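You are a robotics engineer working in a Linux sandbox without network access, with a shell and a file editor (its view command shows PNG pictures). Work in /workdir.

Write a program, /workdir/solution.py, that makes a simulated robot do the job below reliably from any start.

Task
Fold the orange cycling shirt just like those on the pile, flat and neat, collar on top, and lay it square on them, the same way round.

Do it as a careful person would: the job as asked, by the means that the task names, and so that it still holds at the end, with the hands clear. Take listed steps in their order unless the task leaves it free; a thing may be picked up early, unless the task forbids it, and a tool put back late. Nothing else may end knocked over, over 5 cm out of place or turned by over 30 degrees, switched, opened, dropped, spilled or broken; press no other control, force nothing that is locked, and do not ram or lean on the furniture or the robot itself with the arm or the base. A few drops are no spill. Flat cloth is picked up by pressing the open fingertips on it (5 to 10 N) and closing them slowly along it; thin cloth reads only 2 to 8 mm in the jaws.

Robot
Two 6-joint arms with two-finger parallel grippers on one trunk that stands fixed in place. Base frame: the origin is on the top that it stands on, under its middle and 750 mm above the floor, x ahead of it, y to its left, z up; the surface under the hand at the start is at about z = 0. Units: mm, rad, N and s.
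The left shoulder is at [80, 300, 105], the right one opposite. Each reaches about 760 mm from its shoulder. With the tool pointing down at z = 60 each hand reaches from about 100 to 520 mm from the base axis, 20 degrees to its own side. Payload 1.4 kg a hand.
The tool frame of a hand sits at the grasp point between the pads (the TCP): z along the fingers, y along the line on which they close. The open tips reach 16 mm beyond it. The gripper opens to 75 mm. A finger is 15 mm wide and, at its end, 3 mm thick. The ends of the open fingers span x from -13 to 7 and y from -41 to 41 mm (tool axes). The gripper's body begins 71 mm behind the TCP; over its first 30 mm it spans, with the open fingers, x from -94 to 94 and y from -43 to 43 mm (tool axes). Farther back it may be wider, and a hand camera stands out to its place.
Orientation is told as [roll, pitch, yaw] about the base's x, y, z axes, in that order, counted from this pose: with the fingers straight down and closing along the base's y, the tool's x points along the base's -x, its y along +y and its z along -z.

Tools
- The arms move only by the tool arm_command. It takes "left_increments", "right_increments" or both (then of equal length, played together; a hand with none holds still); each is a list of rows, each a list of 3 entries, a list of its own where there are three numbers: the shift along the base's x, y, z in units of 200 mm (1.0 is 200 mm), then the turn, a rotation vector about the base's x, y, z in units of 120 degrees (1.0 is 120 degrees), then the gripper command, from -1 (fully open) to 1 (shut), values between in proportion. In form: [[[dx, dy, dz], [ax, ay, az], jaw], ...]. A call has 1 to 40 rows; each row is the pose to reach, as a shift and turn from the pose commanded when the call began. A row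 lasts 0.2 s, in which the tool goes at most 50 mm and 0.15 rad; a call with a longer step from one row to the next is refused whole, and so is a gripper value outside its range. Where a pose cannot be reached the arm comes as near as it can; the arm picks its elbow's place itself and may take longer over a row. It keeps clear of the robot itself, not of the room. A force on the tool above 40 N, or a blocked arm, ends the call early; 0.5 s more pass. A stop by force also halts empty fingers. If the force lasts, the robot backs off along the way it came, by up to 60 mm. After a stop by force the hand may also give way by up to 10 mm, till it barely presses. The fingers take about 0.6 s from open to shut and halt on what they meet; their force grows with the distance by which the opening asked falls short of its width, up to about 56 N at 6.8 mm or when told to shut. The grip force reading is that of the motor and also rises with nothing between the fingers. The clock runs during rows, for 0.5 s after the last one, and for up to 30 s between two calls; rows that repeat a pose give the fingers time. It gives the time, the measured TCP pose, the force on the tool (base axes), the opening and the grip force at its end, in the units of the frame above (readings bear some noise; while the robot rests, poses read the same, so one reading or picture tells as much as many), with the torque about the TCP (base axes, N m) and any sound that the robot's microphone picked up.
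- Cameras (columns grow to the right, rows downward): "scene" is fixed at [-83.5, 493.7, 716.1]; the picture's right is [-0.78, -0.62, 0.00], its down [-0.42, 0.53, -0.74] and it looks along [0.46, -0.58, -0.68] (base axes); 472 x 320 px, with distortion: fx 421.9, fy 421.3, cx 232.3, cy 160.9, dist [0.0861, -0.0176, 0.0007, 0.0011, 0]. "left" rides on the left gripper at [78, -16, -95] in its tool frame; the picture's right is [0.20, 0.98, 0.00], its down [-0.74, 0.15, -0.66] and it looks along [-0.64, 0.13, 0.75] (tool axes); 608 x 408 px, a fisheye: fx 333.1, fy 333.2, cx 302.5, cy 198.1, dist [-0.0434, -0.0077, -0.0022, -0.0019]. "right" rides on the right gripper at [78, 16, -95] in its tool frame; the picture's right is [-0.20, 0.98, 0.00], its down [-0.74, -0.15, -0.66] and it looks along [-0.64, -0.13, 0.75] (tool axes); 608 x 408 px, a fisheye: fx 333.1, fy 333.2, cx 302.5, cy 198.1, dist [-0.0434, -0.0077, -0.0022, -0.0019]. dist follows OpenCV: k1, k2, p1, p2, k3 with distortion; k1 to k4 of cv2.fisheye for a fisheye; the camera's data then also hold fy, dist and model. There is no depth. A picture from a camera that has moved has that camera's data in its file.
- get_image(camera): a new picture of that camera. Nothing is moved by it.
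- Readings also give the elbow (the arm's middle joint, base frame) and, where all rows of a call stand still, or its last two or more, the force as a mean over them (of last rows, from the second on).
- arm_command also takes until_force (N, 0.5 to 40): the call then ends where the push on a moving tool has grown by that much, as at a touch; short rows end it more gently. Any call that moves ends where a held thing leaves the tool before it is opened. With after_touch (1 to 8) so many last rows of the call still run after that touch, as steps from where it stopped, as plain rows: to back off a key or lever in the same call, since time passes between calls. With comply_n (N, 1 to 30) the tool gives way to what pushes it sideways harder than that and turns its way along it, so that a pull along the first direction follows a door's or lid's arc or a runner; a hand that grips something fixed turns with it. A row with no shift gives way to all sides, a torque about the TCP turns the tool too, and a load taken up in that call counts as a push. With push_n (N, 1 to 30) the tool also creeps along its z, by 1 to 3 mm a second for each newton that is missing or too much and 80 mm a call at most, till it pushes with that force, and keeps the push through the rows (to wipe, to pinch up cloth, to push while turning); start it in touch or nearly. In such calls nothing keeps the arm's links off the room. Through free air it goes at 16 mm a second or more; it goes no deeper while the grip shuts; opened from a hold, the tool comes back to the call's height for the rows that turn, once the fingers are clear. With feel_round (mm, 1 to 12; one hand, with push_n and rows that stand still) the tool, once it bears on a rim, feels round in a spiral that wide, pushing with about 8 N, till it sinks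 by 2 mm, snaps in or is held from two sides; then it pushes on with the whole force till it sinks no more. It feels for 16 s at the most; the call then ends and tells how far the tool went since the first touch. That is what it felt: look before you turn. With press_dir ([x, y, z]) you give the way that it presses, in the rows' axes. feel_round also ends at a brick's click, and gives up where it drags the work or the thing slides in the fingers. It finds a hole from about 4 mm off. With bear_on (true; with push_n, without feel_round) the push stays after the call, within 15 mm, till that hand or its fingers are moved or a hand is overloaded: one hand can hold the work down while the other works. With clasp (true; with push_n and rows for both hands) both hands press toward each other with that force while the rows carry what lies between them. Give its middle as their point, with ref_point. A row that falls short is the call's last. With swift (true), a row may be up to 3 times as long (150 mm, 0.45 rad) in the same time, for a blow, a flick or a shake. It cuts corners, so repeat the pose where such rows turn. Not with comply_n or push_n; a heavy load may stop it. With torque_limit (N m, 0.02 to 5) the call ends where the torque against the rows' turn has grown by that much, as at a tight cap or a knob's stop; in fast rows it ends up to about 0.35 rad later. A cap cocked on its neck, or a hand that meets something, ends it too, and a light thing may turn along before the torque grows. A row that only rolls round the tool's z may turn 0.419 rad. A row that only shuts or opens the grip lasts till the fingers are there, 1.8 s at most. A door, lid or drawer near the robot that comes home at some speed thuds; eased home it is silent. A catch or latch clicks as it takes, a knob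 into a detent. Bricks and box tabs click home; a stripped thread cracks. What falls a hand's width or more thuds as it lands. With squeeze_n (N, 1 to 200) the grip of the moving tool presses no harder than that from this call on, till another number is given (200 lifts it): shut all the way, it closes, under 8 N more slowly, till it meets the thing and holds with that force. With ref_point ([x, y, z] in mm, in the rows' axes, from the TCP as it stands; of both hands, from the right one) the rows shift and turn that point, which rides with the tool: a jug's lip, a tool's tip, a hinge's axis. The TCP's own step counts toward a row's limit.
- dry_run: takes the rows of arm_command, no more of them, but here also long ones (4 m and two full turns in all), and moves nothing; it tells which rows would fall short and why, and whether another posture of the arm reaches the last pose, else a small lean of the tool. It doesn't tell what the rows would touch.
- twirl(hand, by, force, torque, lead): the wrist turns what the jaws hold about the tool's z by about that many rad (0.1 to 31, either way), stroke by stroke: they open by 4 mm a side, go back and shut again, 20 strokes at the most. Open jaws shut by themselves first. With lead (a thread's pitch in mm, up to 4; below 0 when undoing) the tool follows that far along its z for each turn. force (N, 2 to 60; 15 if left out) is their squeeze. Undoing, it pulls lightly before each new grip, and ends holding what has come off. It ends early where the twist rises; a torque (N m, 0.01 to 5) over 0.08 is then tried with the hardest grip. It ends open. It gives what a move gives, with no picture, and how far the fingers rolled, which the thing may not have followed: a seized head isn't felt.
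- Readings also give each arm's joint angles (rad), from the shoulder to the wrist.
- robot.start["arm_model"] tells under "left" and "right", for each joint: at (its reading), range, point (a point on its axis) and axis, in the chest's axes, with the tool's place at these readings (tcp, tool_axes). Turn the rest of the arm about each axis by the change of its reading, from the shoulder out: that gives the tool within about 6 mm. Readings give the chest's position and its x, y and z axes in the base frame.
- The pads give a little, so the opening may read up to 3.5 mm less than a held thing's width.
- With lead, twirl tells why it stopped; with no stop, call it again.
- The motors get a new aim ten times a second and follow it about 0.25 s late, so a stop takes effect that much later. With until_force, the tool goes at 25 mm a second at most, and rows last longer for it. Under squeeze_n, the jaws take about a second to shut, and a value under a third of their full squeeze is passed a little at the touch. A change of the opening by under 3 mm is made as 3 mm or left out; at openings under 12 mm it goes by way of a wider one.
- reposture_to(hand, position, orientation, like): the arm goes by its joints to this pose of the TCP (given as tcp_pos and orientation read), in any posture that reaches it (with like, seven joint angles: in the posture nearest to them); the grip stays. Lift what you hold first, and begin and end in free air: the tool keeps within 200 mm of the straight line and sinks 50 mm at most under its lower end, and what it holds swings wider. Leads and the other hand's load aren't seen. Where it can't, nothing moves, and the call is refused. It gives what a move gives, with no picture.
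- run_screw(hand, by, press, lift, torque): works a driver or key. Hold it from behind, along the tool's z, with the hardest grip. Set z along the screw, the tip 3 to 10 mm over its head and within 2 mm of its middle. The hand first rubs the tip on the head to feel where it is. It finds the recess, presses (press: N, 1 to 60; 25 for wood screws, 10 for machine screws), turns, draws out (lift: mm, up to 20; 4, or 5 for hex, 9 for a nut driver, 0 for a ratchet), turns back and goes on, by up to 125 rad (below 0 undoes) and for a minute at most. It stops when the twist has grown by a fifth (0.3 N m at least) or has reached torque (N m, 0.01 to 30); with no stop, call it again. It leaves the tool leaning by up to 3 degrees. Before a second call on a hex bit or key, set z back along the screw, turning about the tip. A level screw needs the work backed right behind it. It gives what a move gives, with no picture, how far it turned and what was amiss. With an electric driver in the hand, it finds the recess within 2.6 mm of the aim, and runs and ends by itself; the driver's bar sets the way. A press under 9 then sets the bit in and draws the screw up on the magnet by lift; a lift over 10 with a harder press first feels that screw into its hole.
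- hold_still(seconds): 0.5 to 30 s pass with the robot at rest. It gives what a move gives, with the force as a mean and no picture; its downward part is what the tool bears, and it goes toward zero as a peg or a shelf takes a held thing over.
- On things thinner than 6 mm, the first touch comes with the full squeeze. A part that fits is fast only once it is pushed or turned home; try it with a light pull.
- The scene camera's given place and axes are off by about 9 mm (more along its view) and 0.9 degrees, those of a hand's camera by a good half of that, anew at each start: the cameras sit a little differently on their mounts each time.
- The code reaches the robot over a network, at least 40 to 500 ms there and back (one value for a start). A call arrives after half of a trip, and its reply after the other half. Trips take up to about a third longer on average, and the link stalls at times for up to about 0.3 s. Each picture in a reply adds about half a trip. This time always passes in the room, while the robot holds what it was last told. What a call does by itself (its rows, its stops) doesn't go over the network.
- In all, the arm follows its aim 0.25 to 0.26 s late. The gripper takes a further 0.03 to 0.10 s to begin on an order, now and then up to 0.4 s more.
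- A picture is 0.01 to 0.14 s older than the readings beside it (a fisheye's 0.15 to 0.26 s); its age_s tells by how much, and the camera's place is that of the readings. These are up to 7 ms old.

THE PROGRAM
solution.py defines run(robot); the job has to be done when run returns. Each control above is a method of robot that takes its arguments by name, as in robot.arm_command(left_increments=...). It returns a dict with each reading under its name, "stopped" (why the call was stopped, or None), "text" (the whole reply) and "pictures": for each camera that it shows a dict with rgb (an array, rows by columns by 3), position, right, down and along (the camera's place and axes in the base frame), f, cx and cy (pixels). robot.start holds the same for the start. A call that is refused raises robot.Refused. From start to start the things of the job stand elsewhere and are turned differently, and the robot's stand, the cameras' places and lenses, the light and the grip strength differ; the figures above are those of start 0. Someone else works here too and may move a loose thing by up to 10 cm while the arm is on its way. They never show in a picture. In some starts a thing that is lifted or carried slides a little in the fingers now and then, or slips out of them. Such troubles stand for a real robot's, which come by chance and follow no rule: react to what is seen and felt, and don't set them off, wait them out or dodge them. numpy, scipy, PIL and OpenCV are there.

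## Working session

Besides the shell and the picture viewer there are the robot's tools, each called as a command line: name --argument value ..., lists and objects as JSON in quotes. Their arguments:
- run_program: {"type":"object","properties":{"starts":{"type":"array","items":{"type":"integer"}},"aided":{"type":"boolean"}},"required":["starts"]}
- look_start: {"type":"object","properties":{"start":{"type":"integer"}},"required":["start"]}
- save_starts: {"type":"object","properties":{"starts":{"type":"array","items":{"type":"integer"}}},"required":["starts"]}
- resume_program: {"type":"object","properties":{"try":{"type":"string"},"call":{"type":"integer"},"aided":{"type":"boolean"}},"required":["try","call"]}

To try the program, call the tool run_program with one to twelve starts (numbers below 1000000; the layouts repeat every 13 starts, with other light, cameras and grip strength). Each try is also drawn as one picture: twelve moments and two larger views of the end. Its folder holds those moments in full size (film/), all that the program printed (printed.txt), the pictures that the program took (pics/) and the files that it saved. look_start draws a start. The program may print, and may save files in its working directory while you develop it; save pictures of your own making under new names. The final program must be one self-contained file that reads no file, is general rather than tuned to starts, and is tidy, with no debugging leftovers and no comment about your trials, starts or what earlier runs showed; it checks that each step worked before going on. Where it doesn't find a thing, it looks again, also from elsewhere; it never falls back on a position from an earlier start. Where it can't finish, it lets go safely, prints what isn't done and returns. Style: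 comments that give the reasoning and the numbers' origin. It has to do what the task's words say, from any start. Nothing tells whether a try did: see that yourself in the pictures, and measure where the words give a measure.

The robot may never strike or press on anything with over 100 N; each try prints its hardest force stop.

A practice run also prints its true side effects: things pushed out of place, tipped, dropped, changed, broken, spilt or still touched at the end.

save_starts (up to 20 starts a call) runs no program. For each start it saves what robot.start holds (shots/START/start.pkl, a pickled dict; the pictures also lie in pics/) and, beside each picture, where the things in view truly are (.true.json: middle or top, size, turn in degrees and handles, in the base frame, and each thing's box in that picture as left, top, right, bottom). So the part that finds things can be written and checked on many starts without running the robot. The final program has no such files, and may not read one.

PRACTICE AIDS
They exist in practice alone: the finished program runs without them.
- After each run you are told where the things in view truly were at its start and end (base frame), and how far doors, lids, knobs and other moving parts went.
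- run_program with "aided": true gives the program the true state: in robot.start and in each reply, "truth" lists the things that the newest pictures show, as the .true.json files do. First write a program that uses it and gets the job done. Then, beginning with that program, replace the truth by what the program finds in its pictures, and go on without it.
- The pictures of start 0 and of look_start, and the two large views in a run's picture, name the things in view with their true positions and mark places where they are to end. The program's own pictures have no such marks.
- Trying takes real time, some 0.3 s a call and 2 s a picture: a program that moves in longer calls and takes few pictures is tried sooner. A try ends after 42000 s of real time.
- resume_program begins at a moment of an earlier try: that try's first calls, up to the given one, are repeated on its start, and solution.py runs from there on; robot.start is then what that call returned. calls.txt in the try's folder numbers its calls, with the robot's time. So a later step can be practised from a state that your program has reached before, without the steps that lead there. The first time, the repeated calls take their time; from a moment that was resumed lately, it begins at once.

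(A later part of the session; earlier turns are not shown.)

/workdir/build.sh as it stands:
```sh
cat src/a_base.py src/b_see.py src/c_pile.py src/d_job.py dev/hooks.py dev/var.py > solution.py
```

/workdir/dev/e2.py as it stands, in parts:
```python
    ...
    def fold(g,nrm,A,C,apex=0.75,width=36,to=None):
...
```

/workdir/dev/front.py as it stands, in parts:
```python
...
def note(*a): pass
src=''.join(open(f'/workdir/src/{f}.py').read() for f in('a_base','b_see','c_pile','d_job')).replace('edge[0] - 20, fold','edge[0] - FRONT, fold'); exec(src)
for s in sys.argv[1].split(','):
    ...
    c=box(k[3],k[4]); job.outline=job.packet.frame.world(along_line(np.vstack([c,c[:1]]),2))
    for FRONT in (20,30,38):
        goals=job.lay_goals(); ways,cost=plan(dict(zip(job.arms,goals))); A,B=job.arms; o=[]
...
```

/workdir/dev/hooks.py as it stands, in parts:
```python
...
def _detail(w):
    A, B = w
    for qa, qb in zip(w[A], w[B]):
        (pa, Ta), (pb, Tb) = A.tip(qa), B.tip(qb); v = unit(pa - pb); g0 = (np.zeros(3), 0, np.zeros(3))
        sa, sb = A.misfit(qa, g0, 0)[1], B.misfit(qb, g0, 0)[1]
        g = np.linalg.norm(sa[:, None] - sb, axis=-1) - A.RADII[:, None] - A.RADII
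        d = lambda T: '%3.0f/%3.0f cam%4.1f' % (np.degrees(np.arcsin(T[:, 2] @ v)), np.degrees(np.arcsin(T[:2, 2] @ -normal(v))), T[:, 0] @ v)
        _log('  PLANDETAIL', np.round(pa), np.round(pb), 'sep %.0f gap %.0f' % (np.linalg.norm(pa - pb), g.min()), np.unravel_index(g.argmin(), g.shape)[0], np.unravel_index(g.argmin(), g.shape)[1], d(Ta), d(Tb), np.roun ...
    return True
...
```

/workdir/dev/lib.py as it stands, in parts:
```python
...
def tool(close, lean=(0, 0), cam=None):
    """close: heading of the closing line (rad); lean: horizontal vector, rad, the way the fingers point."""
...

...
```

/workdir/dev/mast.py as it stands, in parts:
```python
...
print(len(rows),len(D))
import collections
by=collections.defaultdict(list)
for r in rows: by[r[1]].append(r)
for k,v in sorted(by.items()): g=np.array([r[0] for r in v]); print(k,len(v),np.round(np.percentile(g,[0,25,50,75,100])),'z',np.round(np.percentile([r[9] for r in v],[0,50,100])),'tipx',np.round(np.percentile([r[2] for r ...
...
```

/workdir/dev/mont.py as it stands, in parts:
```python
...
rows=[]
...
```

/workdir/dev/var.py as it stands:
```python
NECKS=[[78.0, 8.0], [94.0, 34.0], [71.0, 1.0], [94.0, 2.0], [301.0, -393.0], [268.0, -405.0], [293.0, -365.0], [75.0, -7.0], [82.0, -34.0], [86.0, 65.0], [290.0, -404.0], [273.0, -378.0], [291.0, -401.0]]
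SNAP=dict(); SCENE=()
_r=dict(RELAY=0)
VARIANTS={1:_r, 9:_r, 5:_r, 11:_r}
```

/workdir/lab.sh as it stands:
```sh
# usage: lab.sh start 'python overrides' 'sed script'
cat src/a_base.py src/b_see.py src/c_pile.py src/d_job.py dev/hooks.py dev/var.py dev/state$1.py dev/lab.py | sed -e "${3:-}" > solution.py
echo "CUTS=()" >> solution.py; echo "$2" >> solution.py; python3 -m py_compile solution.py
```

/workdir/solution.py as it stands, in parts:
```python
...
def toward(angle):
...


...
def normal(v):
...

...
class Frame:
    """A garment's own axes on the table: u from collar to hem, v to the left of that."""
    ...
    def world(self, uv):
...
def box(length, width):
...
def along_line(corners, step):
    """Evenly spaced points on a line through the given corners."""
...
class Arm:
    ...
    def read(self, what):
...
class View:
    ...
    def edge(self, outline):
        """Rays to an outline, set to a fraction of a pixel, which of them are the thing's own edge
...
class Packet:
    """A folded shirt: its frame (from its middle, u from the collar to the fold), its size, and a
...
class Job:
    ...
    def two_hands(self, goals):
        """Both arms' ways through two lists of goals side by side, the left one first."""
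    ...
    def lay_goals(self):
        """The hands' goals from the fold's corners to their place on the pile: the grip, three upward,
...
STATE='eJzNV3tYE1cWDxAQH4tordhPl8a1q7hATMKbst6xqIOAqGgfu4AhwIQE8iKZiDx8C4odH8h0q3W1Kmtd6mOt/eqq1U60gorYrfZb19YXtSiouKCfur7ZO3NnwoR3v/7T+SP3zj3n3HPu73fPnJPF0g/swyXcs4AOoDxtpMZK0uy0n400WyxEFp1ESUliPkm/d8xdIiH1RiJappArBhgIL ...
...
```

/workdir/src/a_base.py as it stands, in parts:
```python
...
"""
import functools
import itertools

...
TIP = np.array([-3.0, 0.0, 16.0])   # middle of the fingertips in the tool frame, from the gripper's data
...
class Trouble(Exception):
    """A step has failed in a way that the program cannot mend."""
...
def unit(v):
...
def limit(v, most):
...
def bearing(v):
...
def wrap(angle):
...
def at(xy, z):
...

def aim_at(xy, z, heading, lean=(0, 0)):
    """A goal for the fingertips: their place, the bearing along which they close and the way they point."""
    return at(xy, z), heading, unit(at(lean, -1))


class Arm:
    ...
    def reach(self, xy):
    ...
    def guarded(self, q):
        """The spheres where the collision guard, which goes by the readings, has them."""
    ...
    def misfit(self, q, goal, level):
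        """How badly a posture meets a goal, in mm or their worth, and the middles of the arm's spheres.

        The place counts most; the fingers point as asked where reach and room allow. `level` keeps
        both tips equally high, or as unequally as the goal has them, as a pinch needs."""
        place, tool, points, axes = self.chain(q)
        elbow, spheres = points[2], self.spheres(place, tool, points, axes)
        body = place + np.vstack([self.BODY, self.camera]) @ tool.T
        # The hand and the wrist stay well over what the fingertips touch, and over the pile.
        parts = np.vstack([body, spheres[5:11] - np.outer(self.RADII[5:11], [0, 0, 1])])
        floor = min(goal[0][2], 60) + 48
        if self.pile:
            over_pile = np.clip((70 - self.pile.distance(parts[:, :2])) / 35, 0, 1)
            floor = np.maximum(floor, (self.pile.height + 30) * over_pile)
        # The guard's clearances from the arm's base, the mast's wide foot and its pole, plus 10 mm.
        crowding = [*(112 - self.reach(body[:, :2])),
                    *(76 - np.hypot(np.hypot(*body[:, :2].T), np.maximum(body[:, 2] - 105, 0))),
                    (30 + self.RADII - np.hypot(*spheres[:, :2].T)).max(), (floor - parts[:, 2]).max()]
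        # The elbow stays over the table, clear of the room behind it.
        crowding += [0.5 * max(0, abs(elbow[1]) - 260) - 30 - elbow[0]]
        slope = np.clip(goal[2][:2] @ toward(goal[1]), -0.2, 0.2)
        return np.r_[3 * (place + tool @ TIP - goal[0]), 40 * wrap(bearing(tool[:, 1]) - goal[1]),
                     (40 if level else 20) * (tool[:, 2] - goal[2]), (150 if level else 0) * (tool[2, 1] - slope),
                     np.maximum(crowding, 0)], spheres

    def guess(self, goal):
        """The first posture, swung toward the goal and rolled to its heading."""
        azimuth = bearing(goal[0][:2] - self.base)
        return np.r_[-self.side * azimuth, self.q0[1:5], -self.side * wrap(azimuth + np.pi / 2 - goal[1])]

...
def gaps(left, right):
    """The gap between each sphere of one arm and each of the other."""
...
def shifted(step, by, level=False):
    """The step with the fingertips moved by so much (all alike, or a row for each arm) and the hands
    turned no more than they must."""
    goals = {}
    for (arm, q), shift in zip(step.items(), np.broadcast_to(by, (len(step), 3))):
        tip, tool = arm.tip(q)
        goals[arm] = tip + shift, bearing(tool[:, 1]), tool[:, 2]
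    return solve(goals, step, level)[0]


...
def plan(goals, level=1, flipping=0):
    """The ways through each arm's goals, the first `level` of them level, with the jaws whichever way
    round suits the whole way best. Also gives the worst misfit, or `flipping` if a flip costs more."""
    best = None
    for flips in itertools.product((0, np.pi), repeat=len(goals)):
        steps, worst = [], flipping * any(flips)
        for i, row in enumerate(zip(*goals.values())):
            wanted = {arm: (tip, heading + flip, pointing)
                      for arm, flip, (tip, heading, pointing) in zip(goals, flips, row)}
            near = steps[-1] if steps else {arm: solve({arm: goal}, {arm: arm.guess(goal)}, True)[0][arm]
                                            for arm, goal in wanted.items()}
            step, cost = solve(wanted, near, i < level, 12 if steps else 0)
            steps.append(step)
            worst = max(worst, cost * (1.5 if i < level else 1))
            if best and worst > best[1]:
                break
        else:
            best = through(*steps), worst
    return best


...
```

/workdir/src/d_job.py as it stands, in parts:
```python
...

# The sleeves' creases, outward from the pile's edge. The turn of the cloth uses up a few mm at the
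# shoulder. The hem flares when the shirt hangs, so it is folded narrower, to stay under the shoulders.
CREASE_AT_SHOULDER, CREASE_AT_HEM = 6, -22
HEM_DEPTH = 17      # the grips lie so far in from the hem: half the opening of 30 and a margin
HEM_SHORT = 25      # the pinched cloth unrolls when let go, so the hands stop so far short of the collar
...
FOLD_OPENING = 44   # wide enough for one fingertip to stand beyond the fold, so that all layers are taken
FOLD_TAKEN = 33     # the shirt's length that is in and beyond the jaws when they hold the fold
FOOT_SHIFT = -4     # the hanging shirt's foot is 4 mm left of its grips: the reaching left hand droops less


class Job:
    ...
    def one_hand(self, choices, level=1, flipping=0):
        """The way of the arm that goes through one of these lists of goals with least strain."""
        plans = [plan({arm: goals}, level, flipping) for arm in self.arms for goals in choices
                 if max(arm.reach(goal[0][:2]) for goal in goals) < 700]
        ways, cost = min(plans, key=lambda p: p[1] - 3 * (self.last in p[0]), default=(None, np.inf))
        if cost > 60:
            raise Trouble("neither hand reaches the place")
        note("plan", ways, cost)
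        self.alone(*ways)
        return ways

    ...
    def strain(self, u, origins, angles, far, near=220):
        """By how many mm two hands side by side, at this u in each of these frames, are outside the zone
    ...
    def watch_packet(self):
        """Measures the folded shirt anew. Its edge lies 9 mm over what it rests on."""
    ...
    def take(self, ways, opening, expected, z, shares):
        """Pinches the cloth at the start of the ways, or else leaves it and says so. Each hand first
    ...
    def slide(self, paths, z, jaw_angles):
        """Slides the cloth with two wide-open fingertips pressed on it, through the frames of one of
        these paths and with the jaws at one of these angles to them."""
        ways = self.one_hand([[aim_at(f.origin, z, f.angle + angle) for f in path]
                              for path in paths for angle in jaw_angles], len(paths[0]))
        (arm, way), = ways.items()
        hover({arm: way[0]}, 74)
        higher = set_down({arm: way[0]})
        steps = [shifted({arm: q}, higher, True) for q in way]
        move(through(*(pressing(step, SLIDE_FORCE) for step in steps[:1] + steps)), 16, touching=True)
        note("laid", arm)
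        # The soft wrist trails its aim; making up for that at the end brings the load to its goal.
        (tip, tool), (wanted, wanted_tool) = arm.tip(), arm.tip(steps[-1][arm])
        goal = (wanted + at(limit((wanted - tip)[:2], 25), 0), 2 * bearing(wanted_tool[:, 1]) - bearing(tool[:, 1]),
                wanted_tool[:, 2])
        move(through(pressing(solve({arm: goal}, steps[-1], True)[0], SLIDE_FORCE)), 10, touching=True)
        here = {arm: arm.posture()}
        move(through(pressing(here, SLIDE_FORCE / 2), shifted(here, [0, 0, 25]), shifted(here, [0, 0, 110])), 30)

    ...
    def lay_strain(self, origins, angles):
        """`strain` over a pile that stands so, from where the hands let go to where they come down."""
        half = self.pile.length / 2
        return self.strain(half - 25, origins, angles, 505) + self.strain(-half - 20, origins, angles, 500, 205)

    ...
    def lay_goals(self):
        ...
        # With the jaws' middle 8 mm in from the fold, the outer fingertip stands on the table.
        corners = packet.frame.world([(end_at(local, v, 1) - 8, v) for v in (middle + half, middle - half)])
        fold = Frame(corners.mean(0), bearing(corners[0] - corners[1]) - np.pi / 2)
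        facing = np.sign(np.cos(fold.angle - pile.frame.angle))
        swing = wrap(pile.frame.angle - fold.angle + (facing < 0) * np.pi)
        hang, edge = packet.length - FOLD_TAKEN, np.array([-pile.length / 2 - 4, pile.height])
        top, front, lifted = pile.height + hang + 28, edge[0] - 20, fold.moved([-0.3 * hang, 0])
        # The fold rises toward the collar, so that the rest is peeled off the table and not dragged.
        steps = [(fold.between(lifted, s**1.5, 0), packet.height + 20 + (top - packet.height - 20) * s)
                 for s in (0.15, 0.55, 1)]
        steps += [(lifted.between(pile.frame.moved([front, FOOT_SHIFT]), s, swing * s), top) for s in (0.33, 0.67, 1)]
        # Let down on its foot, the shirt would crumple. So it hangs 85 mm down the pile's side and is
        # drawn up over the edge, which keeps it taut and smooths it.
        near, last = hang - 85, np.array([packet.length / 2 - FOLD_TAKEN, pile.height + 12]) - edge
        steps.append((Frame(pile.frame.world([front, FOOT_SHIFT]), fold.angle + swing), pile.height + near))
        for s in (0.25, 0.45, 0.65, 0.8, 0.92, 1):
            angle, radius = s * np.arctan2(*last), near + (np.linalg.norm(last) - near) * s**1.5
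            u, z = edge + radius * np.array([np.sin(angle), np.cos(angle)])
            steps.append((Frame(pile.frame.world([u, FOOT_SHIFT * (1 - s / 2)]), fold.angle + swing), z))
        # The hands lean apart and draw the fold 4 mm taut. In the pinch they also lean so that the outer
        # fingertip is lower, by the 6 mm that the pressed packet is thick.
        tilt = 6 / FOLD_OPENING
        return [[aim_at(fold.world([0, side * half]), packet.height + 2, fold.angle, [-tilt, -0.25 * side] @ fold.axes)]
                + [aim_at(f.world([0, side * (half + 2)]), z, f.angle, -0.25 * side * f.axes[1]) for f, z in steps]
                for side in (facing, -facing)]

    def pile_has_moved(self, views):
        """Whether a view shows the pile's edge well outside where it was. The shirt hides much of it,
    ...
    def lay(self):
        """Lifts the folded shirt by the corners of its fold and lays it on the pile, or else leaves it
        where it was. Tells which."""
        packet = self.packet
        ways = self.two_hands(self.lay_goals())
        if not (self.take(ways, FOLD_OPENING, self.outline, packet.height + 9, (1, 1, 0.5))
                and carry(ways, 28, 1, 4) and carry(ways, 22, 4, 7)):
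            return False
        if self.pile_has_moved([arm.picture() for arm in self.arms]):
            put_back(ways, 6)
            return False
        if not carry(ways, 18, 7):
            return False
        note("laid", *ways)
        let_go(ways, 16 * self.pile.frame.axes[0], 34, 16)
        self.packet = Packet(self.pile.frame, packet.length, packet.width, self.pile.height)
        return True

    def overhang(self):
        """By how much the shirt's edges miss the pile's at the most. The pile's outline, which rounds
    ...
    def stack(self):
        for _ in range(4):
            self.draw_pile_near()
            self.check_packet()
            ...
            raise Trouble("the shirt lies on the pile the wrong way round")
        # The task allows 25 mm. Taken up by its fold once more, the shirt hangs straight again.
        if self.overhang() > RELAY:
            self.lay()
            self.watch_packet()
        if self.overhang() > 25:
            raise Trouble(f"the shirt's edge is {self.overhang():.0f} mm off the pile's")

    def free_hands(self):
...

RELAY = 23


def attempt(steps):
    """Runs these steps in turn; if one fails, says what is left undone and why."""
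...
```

```bash
cd /workdir && cat > /tmp/s1.sed <<'E'
s/edge\[0\] - 20, fold/edge[0] - 36, fold/
s/(150 if level else 0) \* (tool\[2, 1\] - slope),/(150 if level else 0) * (tool[2, 1] - slope), (0 if level else LEANW) * (tool[:2, 2] - goal[2][:2]) @ normal(toward(goal[1])),/
s/z, f.angle, -0.25 \* side \* f.axes\[1\]) for f, z in steps\]/z, f.angle, -lean * side * f.axes[1]) for (f, z), lean in zip(steps, LEANS)]/
E
sh lab.sh 67 'CUTS=(8,); LEANW=60; LEANS=[.45,.65,.75,.75,.75,.75,.75,.7,.65,.55,.45,.4,.4]' "$(cat /tmp/s1.sed)"
cat > dev/labplan.py <<'E'
import types,os
os.chdir('/tmp'); exec(open('/workdir/solution.py').read()); _log=print
st=_pickle.loads(_z.decompress(_b.b64decode(STATE))); job=Job(types.SimpleNamespace(start=st['start'])); p,k=st['pile'],st['packet']
job.pile=Packet(Frame(p[:2],np.radians(p[2])),*p[3:]); job.packet=Packet(Frame(k[:2],np.radians(k[2])),*k[3:])
for a in job.arms: a.pile=job.pile; a.offsets=st['arms'][a.hand]['offsets']
c=box(k[3],k[4]); job.outline=job.packet.frame.world(along_line(np.vstack([c,c[:1]]),2)); job.two_hands(job.lay_goals())
E
python3 dev/labplan.py | cut -c1-170
```

```text
  PLANDETAIL [313. -96.   2.] [ 291. -219.    2.] sep 125 gap 39 14 11 -18/  3 cam-0.9  25/  7 cam-0.9 [0.8 0.6 1.6 0.7 1.4 2. ] [ 0.2 -0.2  2.5  0.6  1.2 -1.1]
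  PLANDETAIL [317. -95.  56.] [ 294. -221.   56.] sep 128 gap 64 14 11 -25/  0 cam-0.9  24/  7 cam-0.9 [0.8 0.5 1.6 0.8 1.2 2. ] [ 0.2 -0.3  2.3  0.8  1.2 -1.2]
  PLANDETAIL [337. -99. 153.] [ 314. -225.  153.] sep 128 gap 107 14 11 -34/  6 cam-0.8  32/ 10 cam-0.8 [0.7 0.4 1.5 0.9 1.1 2. ] [ 0.1 -0.3  2.   1.1  1.1 -1.3]
  PLANDETAIL [ 370. -105.  262.] [ 348. -231.  262.] sep 128 gap 118 17 17 -39/ 17 cam-0.8  37/ 19 cam-0.8 [0.7 0.3 1.2 1.  1.2 2. ] [ 0.  -0.3  1.6  1.3  1.  -1.4]
  PLANDETAIL [329.  -7. 262.] [ 309. -133.  262.] sep 128 gap 118 17 17 -37/  5 cam-0.8  39/  5 cam-0.8 [0.5 0.1 1.3 1.3 1.  2. ] [ 0.4 -0.1  1.4  1.4  1.  -1. ]
  PLANDETAIL [286.  94. 262.] [270. -33. 262.] sep 128 gap 118 17 17 -36/  6 cam-0.8  38/ -2 cam-0.8 [ 0.3 -0.1  1.6  1.5  1.   1.8] [ 0.7  0.   1.3  1.3  1.1 -0.6]
  PLANDETAIL [246. 192. 262.] [232.  65. 262.] sep 128 gap 118 17 17 -44/ 28 cam-0.7  39/ -3 cam-0.8 [-0.4 -0.5  2.   1.5  0.6  0.8] [ 1.   0.2  1.1  1.2  1.3 -0.4]
  PLANDETAIL [245. 192. 149.] [232.  65. 149.] sep 128 gap 118 17 17 -39/  5 cam-0.8  34/ -7 cam-0.8 [-0.2 -0.3  2.2  1.4  0.9  1.1] [ 1.   0.2  1.5  0.9  1.2 -0.3]
  PLANDETAIL [324. 184. 151.] [311.  57. 151.] sep 128 gap 118 17 17 -36/  7 cam-0.8  35/  1 cam-0.8 [-0.1 -0.   1.9  1.3  0.9  1.3] [ 0.9  0.2  1.5  0.9  1.3 -0.5]
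  PLANDETAIL [364. 181. 145.] [351.  53. 145.] sep 128 gap 109 14 9 -33/  6 cam-0.8  34/  4 cam-0.8 [-0.1  0.1  1.8  1.2  1.   1.4] [ 0.8  0.3  1.4  0.9  1.3 -0.6]
  PLANDETAIL [406. 177. 127.] [393.  49. 127.] sep 128 gap 88 14 9 -29/  6 cam-0.9  30/  7 cam-0.9 [-0.   0.3  1.6  1.2  1.1  1.4] [ 0.8  0.5  1.2  1.   1.3 -0.7]
  PLANDETAIL [437. 174. 102.] [424.  46. 102.] sep 128 gap 64 14 9 -25/  5 cam-0.9  25/  8 cam-0.9 [0.  0.4 1.5 1.2 1.1 1.5] [ 0.7  0.6  1.1  1.   1.4 -0.7]
  PLANDETAIL [460. 172.  75.] [447.  44.  75.] sep 128 gap 52 14 9 -22/  4 cam-0.9  23/  8 cam-0.9 [0.1 0.5 1.4 1.1 1.2 1.5] [ 0.7  0.7  1.   1.   1.4 -0.7]
  PLANDETAIL [472. 170.  54.] [459.  43.  54.] sep 128 gap 51 14 9 -22/  3 cam-0.9  22/  6 cam-0.9 [0.1 0.6 1.4 1.1 1.2 1.5] [ 0.7  0.8  0.9  1.   1.4 -0.8]
PLAN lr 23.1
```

resume_program --try "023_start67" --call 103

```text
start 67: the program ran to its end; ended at 199 s after 28 calls; force stops 0; side effects: shirt pile was pushed out of place; picture: runs/029_start67/film.png
truly, at the start (base frame, mm): orange cycling shirt middle [274.0, -3.0, 2.0], its own corners (two of the hem, then the upper outer ends) [[509.0, 159.0, 2.0], [502.0, -174.0, 2.0], [154.0, -253.0, 3.0], [164.0, 252.0, 3.0]], the middle of its top edge [71.0, 1.0, 2.0], 100% lying open; folded blue shirt middle [323.0, 481.0, 31.0], turned 121.0 degrees; folded yellow shirt middle [310.0, 486.0, 10.0], turned 118.0 degrees
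truly, at the end (base frame, mm): orange cycling shirt middle [386.0, 122.0, 55.0], its own corners (two of the hem, then the upper outer ends) [[282.0, 78.0, 51.0], [305.0, 178.0, 48.0], [333.0, 67.0, 57.0], [321.0, 168.0, 62.0]], the middle of its top edge [281.0, 142.0, 43.0], 27% lying open; folded blue shirt middle [386.0, 117.0, 31.0], turned 83.0 degrees; folded yellow shirt middle [377.0, 127.0, 10.0], turned 80.0 degrees
```

```bash
cd /workdir && d=$(ls -d runs/*_start67 | tail -1); echo $d; grep -E "PLAN |GAP|MISFIT|real|PACKET|APART|STOP" $d/log.txt | cut -c1-170; python3 dev/mont.py ${d:5:3} 67 S,final 1 3
```

```text
runs/029_start67
PACKET right [ 405. -176.] 169.9 225.0 171.0
PLAN lr 22.8
GAP lay 6.5 4.8
PACKET left [379. 122.] 354.6 229.0 178.0
MISFIT [ 8. -0. -6. -8.] [ -4.  -7. -18.   6.  -1.  -7.] [-8.53  4.6 ] 0.01
real 422
(920, 1422, 3)
```

View /workdir/dev/m.png

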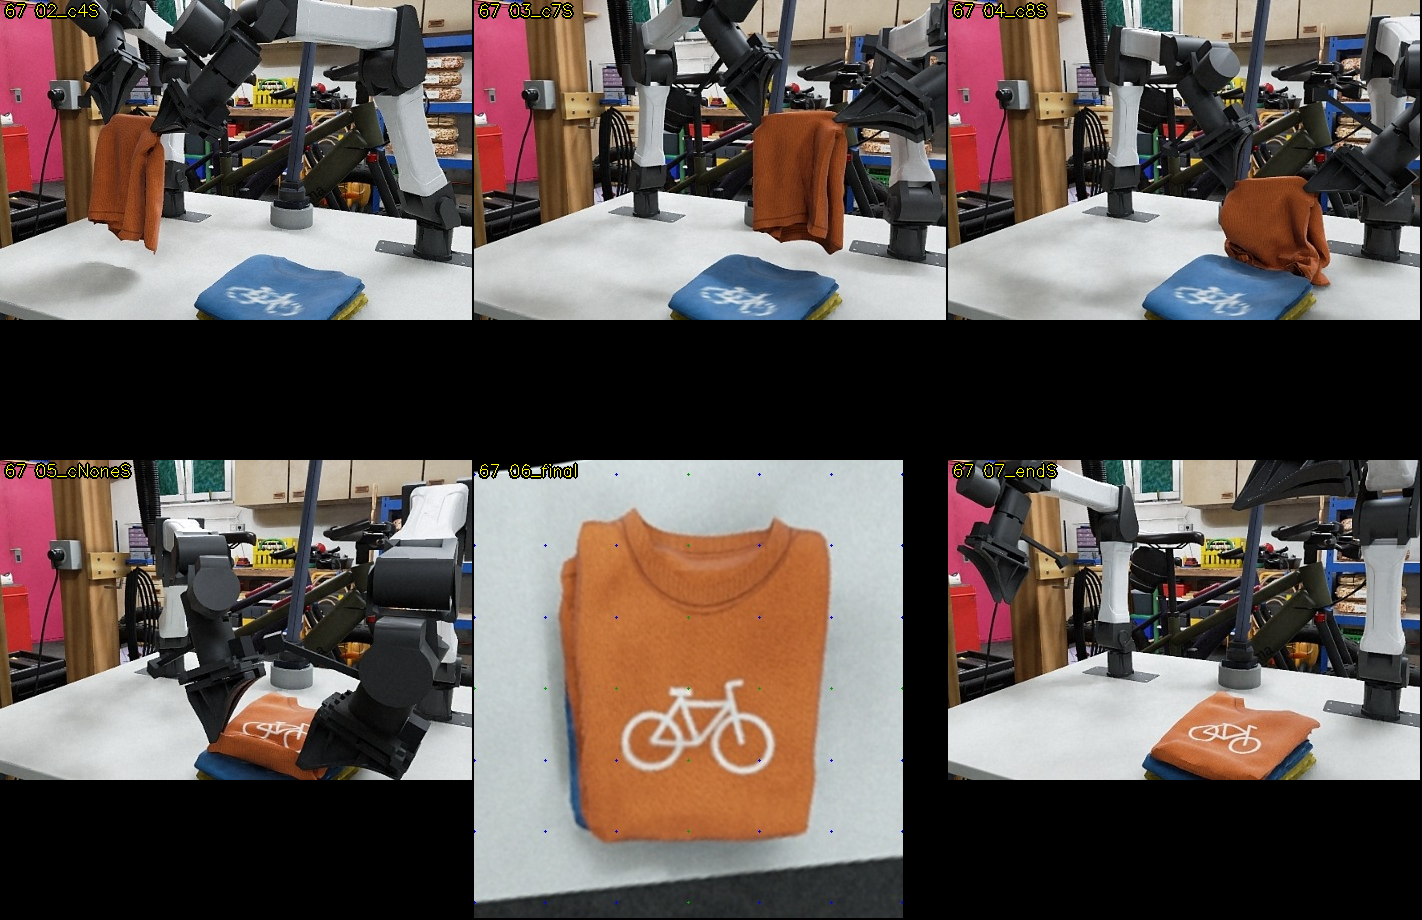

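```bash
cd /workdir && grep BARE runs/029_start67/log.txt; python3 - <<'E'
import re
def sub(f,a,b,n=1):
    s=open(f).read(); assert s.count(a)>=1,(f,a); assert n!=1 or s.count(a)==1,(f,a,s.count(a)); open(f,'w').write(s.replace(a,b))
A='src/a_base.py'; D='src/d_job.py'
sub(A,'import functools\n','import collections\nimport functools\n')
sub(A,'''def aim_at(xy, z, heading, lean=(0, 0)):
    """A goal for the fingertips: their place, the bearing along which they close and the way they point."""
    return at(xy, z), heading, unit(at(lean, -1))
''','''# A goal for the fingertips: their place, the bearing along which they close, the way they point, and
# how many mm a miss of one rad in their lean across that bearing is worth beyond the usual.
Goal = collections.namedtuple("Goal", "tip heading pointing firm", defaults=[0])


def aim_at(xy, z, heading, lean=(0, 0), firm=0):
    return Goal(at(xy, z), heading, unit(at(lean, -1)), firm)
''')
sub(A,'floor = min(goal[0][2], 60) + 48','floor = min(goal.tip[2], 60) + 48')
sub(A,'''        slope = np.clip(goal[2][:2] @ toward(goal[1]), -0.2, 0.2)
        return np.r_[3 * (place + tool @ TIP - goal[0]), 40 * wrap(bearing(tool[:, 1]) - goal[1]),
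                     (40 if level else 20) * (tool[:, 2] - goal[2]), (150 if level else 0) * (tool[2, 1] - slope),
                     np.maximum(crowding, 0)], spheres
''','''        jaws, askew = toward(goal.heading), tool[:, 2] - goal.pointing
        slope = np.clip(goal.pointing[:2] @ jaws, -0.2, 0.2)
        return np.r_[3 * (place + tool @ TIP - goal.tip), 40 * wrap(bearing(tool[:, 1]) - goal.heading),
                     (40 if level else 20) * askew, goal.firm * askew[:2] @ normal(jaws),
                     (150 if level else 0) * (tool[2, 1] - slope), np.maximum(crowding, 0)], spheres
''')
sub(A,'azimuth = bearing(goal[0][:2] - self.base)','azimuth = bearing(goal.tip[:2] - self.base)')
sub(A,'wrap(azimuth + np.pi / 2 - goal[1])','wrap(azimuth + np.pi / 2 - goal.heading)')
sub(A,'goals[arm] = tip + shift, bearing(tool[:, 1]), tool[:, 2]','goals[arm] = Goal(tip + shift, bearing(tool[:, 1]), tool[:, 2])')
sub(A,'''            wanted = {arm: (tip, heading + flip, pointing)
                      for arm, flip, (tip, heading, pointing) in zip(goals, flips, row)}
''','''            wanted = {arm: goal._replace(heading=goal.heading + flip) for arm, flip, goal in zip(goals, flips, row)}
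''')
sub(D,'arm.reach(goal[0][:2])','arm.reach(goal.tip[:2])')
sub(D,'''        goal = (wanted + at(limit((wanted - tip)[:2], 25), 0), 2 * bearing(wanted_tool[:, 1]) - bearing(tool[:, 1]),
                wanted_tool[:, 2])
''','''        goal = Goal(wanted + at(limit((wanted - tip)[:2], 25), 0),
                    2 * bearing(wanted_tool[:, 1]) - bearing(tool[:, 1]), wanted_tool[:, 2])
''')
sub(D,'edge[0] - 20, fold','edge[0] - FOOT_ROOM, fold')
sub(D,'self.strain(-half - 20, origins, angles, 500, 205)','self.strain(-half - FOOT_ROOM, origins, angles, 500, 195)')
sub(D,'''        # The hands lean apart and draw the fold 4 mm taut. In the pinch they also lean so that the outer
        # fingertip is lower, by the 6 mm that the pressed packet is thick.
        tilt = 6 / FOLD_OPENING
        return [[aim_at(fold.world([0, side * half]), packet.height + 2, fold.angle, [-tilt, -0.25 * side] @ fold.axes)]
                + [aim_at(f.world([0, side * (half + 2)]), z, f.angle, -0.25 * side * f.axes[1]) for f, z in steps]
                for side in (facing, -facing)]
''','''        # The hands lean apart and draw the fold 4 mm taut. In the pinch they also lean so that the outer
        # fingertip is lower, by the 6 mm that the pressed packet is thick. Hanging, the sleeves' weight
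        # would swing the sides open; leaning 16 degrees more than in the pinch turns them back in.
        tilt, leans = 6 / FOLD_OPENING, np.interp(range(len(steps)), (0, 2, 6, 8, 11), (0.45, 0.75, 0.75, 0.65, 0.4))
        return [[aim_at(fold.world([0, side * half]), 2, fold.angle, [-tilt, -0.25 * side] @ fold.axes)]
                + [aim_at(f.world([0, side * (half + 2)]), z, f.angle, -lean * side * f.axes[1], 60)
                   for (f, z), lean in zip(steps, leans)] for side in (facing, -facing)]
''')
sub(D,'packet.height + 20 + (top - packet.height - 20) * s)\n                 for s in (0.15, 0.55, 1)]','20 + (top - 20) * s) for s in (0.15, 0.55, 1)]')
sub(D,'self.take(ways, FOLD_OPENING, self.outline, packet.height + 9, (1, 1, 0.5))','self.take(ways, FOLD_OPENING, self.outline, 9, (1, 1, 0.5))')
sub(D,'''        # The task allows 25 mm. Taken up by its fold once more, the shirt hangs straight again.
        if self.overhang() > RELAY:
            self.lay()
            self.watch_packet()
        if self.overhang() > 25:
            raise Trouble(f"the shirt's edge is {self.overhang():.0f} mm off the pile's")
''','''        overhang = self.overhang()
        if overhang > 25:       # what the task allows
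            raise Trouble(f"the shirt's edge is {overhang:.0f} mm off the pile's")
''')
sub(D,'RELAY = 23\n\n\n','')
sub(D,"FOOT_SHIFT = -4     # the hanging shirt's foot is 4 mm left of its grips: the reaching left hand droops less\n",
"FOOT_ROOM = 42      # the hanging hem splays out by up to 35 mm, and must pass the pile's edge\nFOOT_SHIFT = -4     # the hanging shirt's foot lies so many mm to the left of its grips' middle\n")
sub('dev/hooks.py','g0 = (np.zeros(3), 0, np.zeros(3))','g0 = Goal(np.zeros(3), 0, np.zeros(3))')
s=open('dev/front.py').read()
s=s[:s.index('    for FRONT')]+'''    goals=job.lay_goals(); ways,cost=plan(dict(zip(job.arms,goals))); A,B=job.arms; print(s,'L%d'%(int(s)%13),p[:3],'cost %.0f'%cost)
    T=[[a.tip(q) for q in ways[a]] for a in job.arms]; V=[unit(a[0]-b[0]) for a,b in zip(*T)]
    for a,t,sg in zip(job.arms,T,(-1,1)):
        print('   ',a.hand[0],'cam %+.0f'%(-sg*np.sign(t[0][1][:,0]@V[0])),'in',*['%3.0f'%np.degrees(np.arcsin(sg*x[1][:,2]@v)) for x,v in zip(t,V)],' fw',*['%3.0f'%np.degrees(np.arcsin(x[1][:2,2]@-normal(v))) for x,v in zip(t,V)],'q0 %.1f'%min(q[0] for q in ways[a]))
    print('    gap',*['%3.0f'%gaps(A.guarded(a),B.guarded(b)).min() for a,b in zip(ways[A],ways[B])],flush=True)
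'''
open('dev/front.py','w').write(s.replace(".replace('edge[0] - 20, fold','edge[0] - FRONT, fold')",""))
E
grep -n "goal\[" src/*.py; (python3 dev/front.py 64,69,70,71,75,65 > /tmp/f1.txt &  python3 dev/front.py 66,67,68,72,73,74 > /tmp/f2.txt; wait); cat /tmp/f1.txt /tmp/f2.txt
```

```text
BARE [ 0.   19.81]
64 L12 [276.0, 122.0, 46.8] cost 15
    l cam +1 in  23  25  32  41  36  35  35  34  34  29  21  16  16  19  fw   7   4   4   9   0  -3  -7   4  13  22  26  22  18   6 q0 0.4
    r cam -1 in  19  24  30  35  36  37  37  37  35  33  30  26  23  22  fw   8   7  11  27  27  24  20   1   8  10  11  12  11  12 q0 -0.2
    gap  37  51  89 118 118 118 118 118 118 108  78  45  34  35
69 L4 [288.0, 123.0, 40.1] cost 16
    l cam +1 in  23  25  32  41  36  35  35  34  31  24  19  20  21  21  fw   7   5   6  13   1  -3  -8   0  20  26  30   7   4   2 q0 0.3
    r cam -1 in  19  24  30  36  36  37  38  37  35  33  30  26  22  22  fw   7   7  12  23  22  19  14  -2   6   8  10  11  11  10 q0 -0.2
    gap  38  52  92 118 118 118 118 118 118 100  80  42  45  48
70 L5 [278.0, 106.0, 48.2] cost 13
    l cam +1 in  21  25  32  42  36  35  35  34  35  31  26  20  19  21  fw   7   3   4   9   0  -3  -6   5  11  17  24  23  12   6 q0 0.4
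    r cam +1 in  21  24  30  34  35  36  37  37  35  33  30  26  22  22  fw   7   8  14  28  28  27  23   4  10  11  12  12  12  11 q0 0.0
    gap  39  65 108 118 118 118 118 118 118 111  87  59  36  49
71 L6 [279.0, 106.0, 47.3] cost 13
    l cam +1 in  21  25  32  41  36  35  35  34  35  31  25  20  19  21  fw   7   3   4   9   0  -3  -6   5  10  17  24  22  12   6 q0 0.4
    r cam +1 in  21  24  30  34  35  36  38  37  35  33  30  26  22  22  fw   7   8  14  28  28  26  22   3   9  10  12  12  12  11 q0 0.0
    gap  39  65 108 118 118 118 118 118 118 111  87  58  38  51
75 L10 [276.0, 135.0, 47.5] cost 18
    l cam +1 in  21  24  32  41  36  35  35  35  34  27  19  14  14  15  fw   7   3   1   2  -1  -2  -5   5  15  24  28  20  22  22 q0 0.6
    r cam -1 in  18  23  29  32  35  37  38  37  35  33  30  26  22  22  fw   8   8  18  38  33  26  19   1   8  10  12  12  13  14 q0 -0.1
    gap  39  49  86 118 118 118 118 118 118 105  73  35  34  34
65 L0 [340.0, 76.0, 18.0] cost 13
    l cam +1 in  22  25  32  40  37  35  35  30  34  33  30  26  22  22  fw   7   6   9  17   4  -4  -7 -17  -3   1   3   3   2   1 q0 0.3
    r cam -1 in  18  24  31  37  38  38  38  36  35  33  30  26  22  22  fw   7   7  11  18  13   8   1  -9   2   4   6   7   6   5 q0 -0.2
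    gap  38  58  98 118 118 118 118  97 116 108  91  72  51  50
66 L1 [372.0, 69.0, 16.2] cost 15
    l cam +1 in  23  25  33  42  36  35  35  33  35  33  30  26  22  22  fw   7   3   3   8   3  -1  -1  -8   2   4   5   4   3   2 q0 0.3
    r cam -1 in  16  23  30  33  37  39  38  36  35  33  30  26  22  22  fw   7   7  12  34  24  14   3  -8   3   5   7   8   8   7 q0 -0.3
    gap  38  51  89 118 118 118 118 107 118 109  92  72  51  50
67 L2 [387.0, 117.0, 354.1] cost 28
    l cam -1 in  18  25  32  39  37  36  42  39  36  33  30  26  22  22  fw   3   0   6  17   5   6  30   6   7   6   6   5   4   3 q0 -0.4
    r cam +1 in  24  24  31  37  39  38  39  34  35  34  31  27  23  22  fw   7   7  10  19   5  -3  -4  -7   2   4   6   7   8   6 q0 0.0
    gap  38  64  98 118 118 118 117 118 118 109  91  72  52  51
68 L3 [319.0, 95.0, 19.6] cost 18
    l cam +1 in  22  25  32  41  37  35  31  25  27  32  29  26  22  22  fw   7   5   8  16   4  -3   3  12  -2   0   2   2   2   1 q0 0.3
    r cam -1 in  19  24  30  36  38  39  38  36  35  33  30  26  22  22  fw   7   7  11  22  18  10   1  -9   2   5   6   7   6   5 q0 -0.3
    gap  38  56  96 119 119 119 106 113  92 106  91  72  52  50
72 L7 [333.0, 87.0, 19.8] cost 14
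    l cam +1 in  23  25  32  40  36  35  32  29  34  33  30  26  22  22  fw   7   5   6  13   2  -3  -7 -20  -7  -1   2   2   2   1 q0 0.3
    r cam -1 in  19  24  30  36  38  38  38  36  35  33  30  26  22  22  fw   7   7  11  22  17   9   0  -9   2   4   6   7   7   6 q0 -0.3
    gap  38  53  92 118 118 118 108  94 114 108  91  71  51  49
73 L8 [321.0, 77.0, 2.9] cost 27
    l cam +1 in  21  25  32  39  37  36  27  30  35  33  30  26  22  22  fw   7   6  10  19   5  -3  15 -17  -2   2   3   3   2   1 q0 0.4
    r cam +1 in  22  24  31  37  39  38  37  34  35  33  30  26  22  22  fw   7   7  12  20   7  -3  -7 -10   1   4   5   6   5   4 q0 0.0
    gap  39  68 106 118 118 118 115  94 118 116  99  81  55  54
74 L9 [310.0, 49.0, 3.5] cost 14
    l cam +1 in  21  25  32  41  36  35  32  31  35  33  30  26  22  22  fw   7   4   7  15   4  -3   1 -16  -1   2   3   3   3   1 q0 0.5
    r cam +1 in  20  24  30  36  39  39  38  34  35  33  30  26  22  22  fw   7   8  13  22  13   2  -8 -10   1   4   5   5   4   3 q0 -0.0
    gap  39  70 106 118 118 118 106  92 118 114  97  75  50  49
```

```bash
cd /workdir && python3 - <<'E'
s=open('src/d_job.py').read()
a=s[s.index("# The sleeves' creases"):s.index('HEM_DEPTH = 17')]
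s=s.replace(a,'''# The sleeves' creases, outward from the pile's edge. The turn of the cloth uses up a few mm at the
# shoulder. The hem is folded some 10 mm narrower, so that it stays hidden under the shoulders.
CREASE_AT_SHOULDER, CREASE_AT_HEM = 10, -13
''')
open('src/d_job.py','w').write(s)
v=open('dev/var.py').read().split('\n')
open('dev/var.py','w').write('\n'.join(v[:2])+'\n_r=dict(CREASE_AT_SHOULDER=8, CREASE_AT_HEM=-18)\nVARIANTS={1:_r, 3:_r, 8:_r, 5:_r, 11:_r}\n')
E
sh build.sh && cat dev/fk.sh && time sh dev/fk.sh 0 4 && grep -E "Trace|Error|FAILED|MISFIT|real" /tmp/fk_0/log.txt /tmp/fk_4/log.txt
```

```text
#!/bin/sh
# usage: fk.sh a b ... : runs the stand-in robot on these starts, two at a time; logs in /tmp/fk_N
for s in "$@"; do echo $s; done | xargs -P2 -I{} sh -c 'sed "s#/tmp/fk#/tmp/fk_{}#g" /workdir/dev/fake.py > /tmp/fake_{}.py; OMP_NUM_THREADS=1 OPENBLAS_NUM_THREADS=1 python3 /tmp/fake_{}.py {} 2>&1 | uniq -w 22 | tail -12'
Not done: finding the shirt and the pile, folding the sides, folding the hem up, turning the shirt round, laying it square on the pile ('tuple' object has no attribute 'tip').
Not done: parking the arms ('tuple' object has no attribute 'tip').
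start 4 sim 1 cpu 0.3 
Not done: finding the shirt and the pile, folding the sides, folding the hem up, turning the shirt round, laying it square on the pile ('tuple' object has no attribute 'tip').
Not done: parking the arms ('tuple' object has no attribute 'tip').
start 0 sim 1 cpu 0.3 
/tmp/fk_0/log.txt:Traceback (most recent call last):
/tmp/fk_0/log.txt:AttributeError: 'tuple' object has no attribute 'tip'
/tmp/fk_0/log.txt:Traceback (most recent call last):
/tmp/fk_0/log.txt:AttributeError: 'tuple' object has no attribute 'tip'
/tmp/fk_0/log.txt:real 0
/tmp/fk_4/log.txt:Traceback (most recent call last):
/tmp/fk_4/log.txt:AttributeError: 'tuple' object has no attribute 'tip'
/tmp/fk_4/log.txt:Traceback (most recent call last):
/tmp/fk_4/log.txt:AttributeError: 'tuple' object has no attribute 'tip'
/tmp/fk_4/log.txt:real 0
real	0m1.678s
user	0m1.766s
sys	0m0.422s
```

```bash
cd /workdir && head -24 /tmp/fk_0/log.txt; grep -n "misfit(" dev/fake.py
```

```text
== survey
Traceback (most recent call last):
  File "solution.py", line 1691, in attempt
    step()
    ~~~~^^
  File "solution.py", line 1774, in g
    self.stage = name; _log('==', name); out = fn(self, *a, **k)
                                               ~~^^^^^^^^^^^^^^^
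  File "solution.py", line 1151, in survey
    view, frame = self.find_shirt(hint)
                  ~~~~~~~~~~~~~~~^^^^^^
  File "solution.py", line 1136, in find_shirt
    view = self.look(ring(middle, 250))
  File "solution.py", line 1127, in look
    return self.alone(arm).look(region, side)
           ~~~~~~~~~~^^^^^
  File "solution.py", line 1085, in alone
    arm.other.park()
    ~~~~~~~~~~~~~~^^
  File "solution.py", line 317, in park
    self.travel(self.rest)
    ~~~~~~~~~~~^^^^^^^^^^^
  File "solution.py", line 306, in travel
    stopped = move({self: self.free_way(goal) + [goal]}, 125, opening, swift=True)
43:                sp=[a.misfit(tr[a.hand][i] if a.hand in tr else s.q[a.hand],gl,0)[1] for a in J]
```

```bash
cd /workdir && grep -n "gl=" dev/fake.py; sed -i 's/sp=\[a.misfit(tr\[a.hand\]\[i\] if a.hand in tr else s.q\[a.hand\],gl,0)\[1\] for a in J\]/sp=[a.spheres(*a.chain(tr[a.hand][i] if a.hand in tr else s.q[a.hand])) for a in J]/' dev/fake.py && time sh dev/fk.sh 0 4 && grep -E "Trace|Error|FAILED|MISFIT|real" /tmp/fk_0/log.txt /tmp/fk_4/log.txt
```

```text
41:            J=s.G['_S']['job'].arms; gl=(np.zeros(3),0,np.zeros(3))
start 0 sim 250 cpu 33.8 l1.9 l18.3 STEPS 8.94 8.94 STRIP [76.74  8.22] -5.07 [415.11   0.47] 0.0 81.26 80 lr15.4 TRAILED [77, 121] 198 [-0.31  0.62  0.   -0.21 -1.32 -0.11 -1.31] LAYSTRAIN [489.2] GOAL [ 400 -160] 0.0 32.71 r0.0 LAYSTRAIN [490.82] STEPS 490.82 26.6 GOAL [  3. 390.   2.] [305.21  75.71] 17.75 l16.1 LAYSTRAIN [0.] lr15.5 STEPS 449.96 27.67 GOAL [  1. 390.  -2.] [334.95 455.3 ] -26.85 l17.9
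start 4 sim 210 cpu 38.8 r0.0 r3.1 STEPS 306.72 128.57 GOAL [310.  78.   0.  15.] [ 312.64 -402.72] 65.7 r0.0 STEPS 221.88 83.32 GOAL [120. 350. -20. -35.] [ 141.41 -276.56] 30.56 r0.0 STEPS 41.34 41.34 STRIP [ 138.75 -276.8 ] 30.6 [ 4.1479e+02 -1.2000e-01] -0.0 81.36 90 lr11.6 TRAILED [134, 73] 207 [-0.86  2.91 -0.    0.01 -0.51 -0.22 -1.16] LAYSTRAIN [47.21] GOAL [ 380 -110] 30.0 15.46 r0.0 LAYSTRAIN [47.13] lr20.0
/tmp/fk_0/log.txt:MISFIT [-1. -1. -0. -0.] [ 3. -1. -6.  3. -1. -6.] [ 0.77 -0.07] 0.0
/tmp/fk_0/log.txt:real 34
/tmp/fk_4/log.txt:MISFIT [ 3.  2. -0. -0.] [ 4. -1. -5.  5.  0. -4.] [-0.93  0.39] 0.0
/tmp/fk_4/log.txt:real 39
real	0m39.953s
user	1m13.353s
sys	0m0.464s
```

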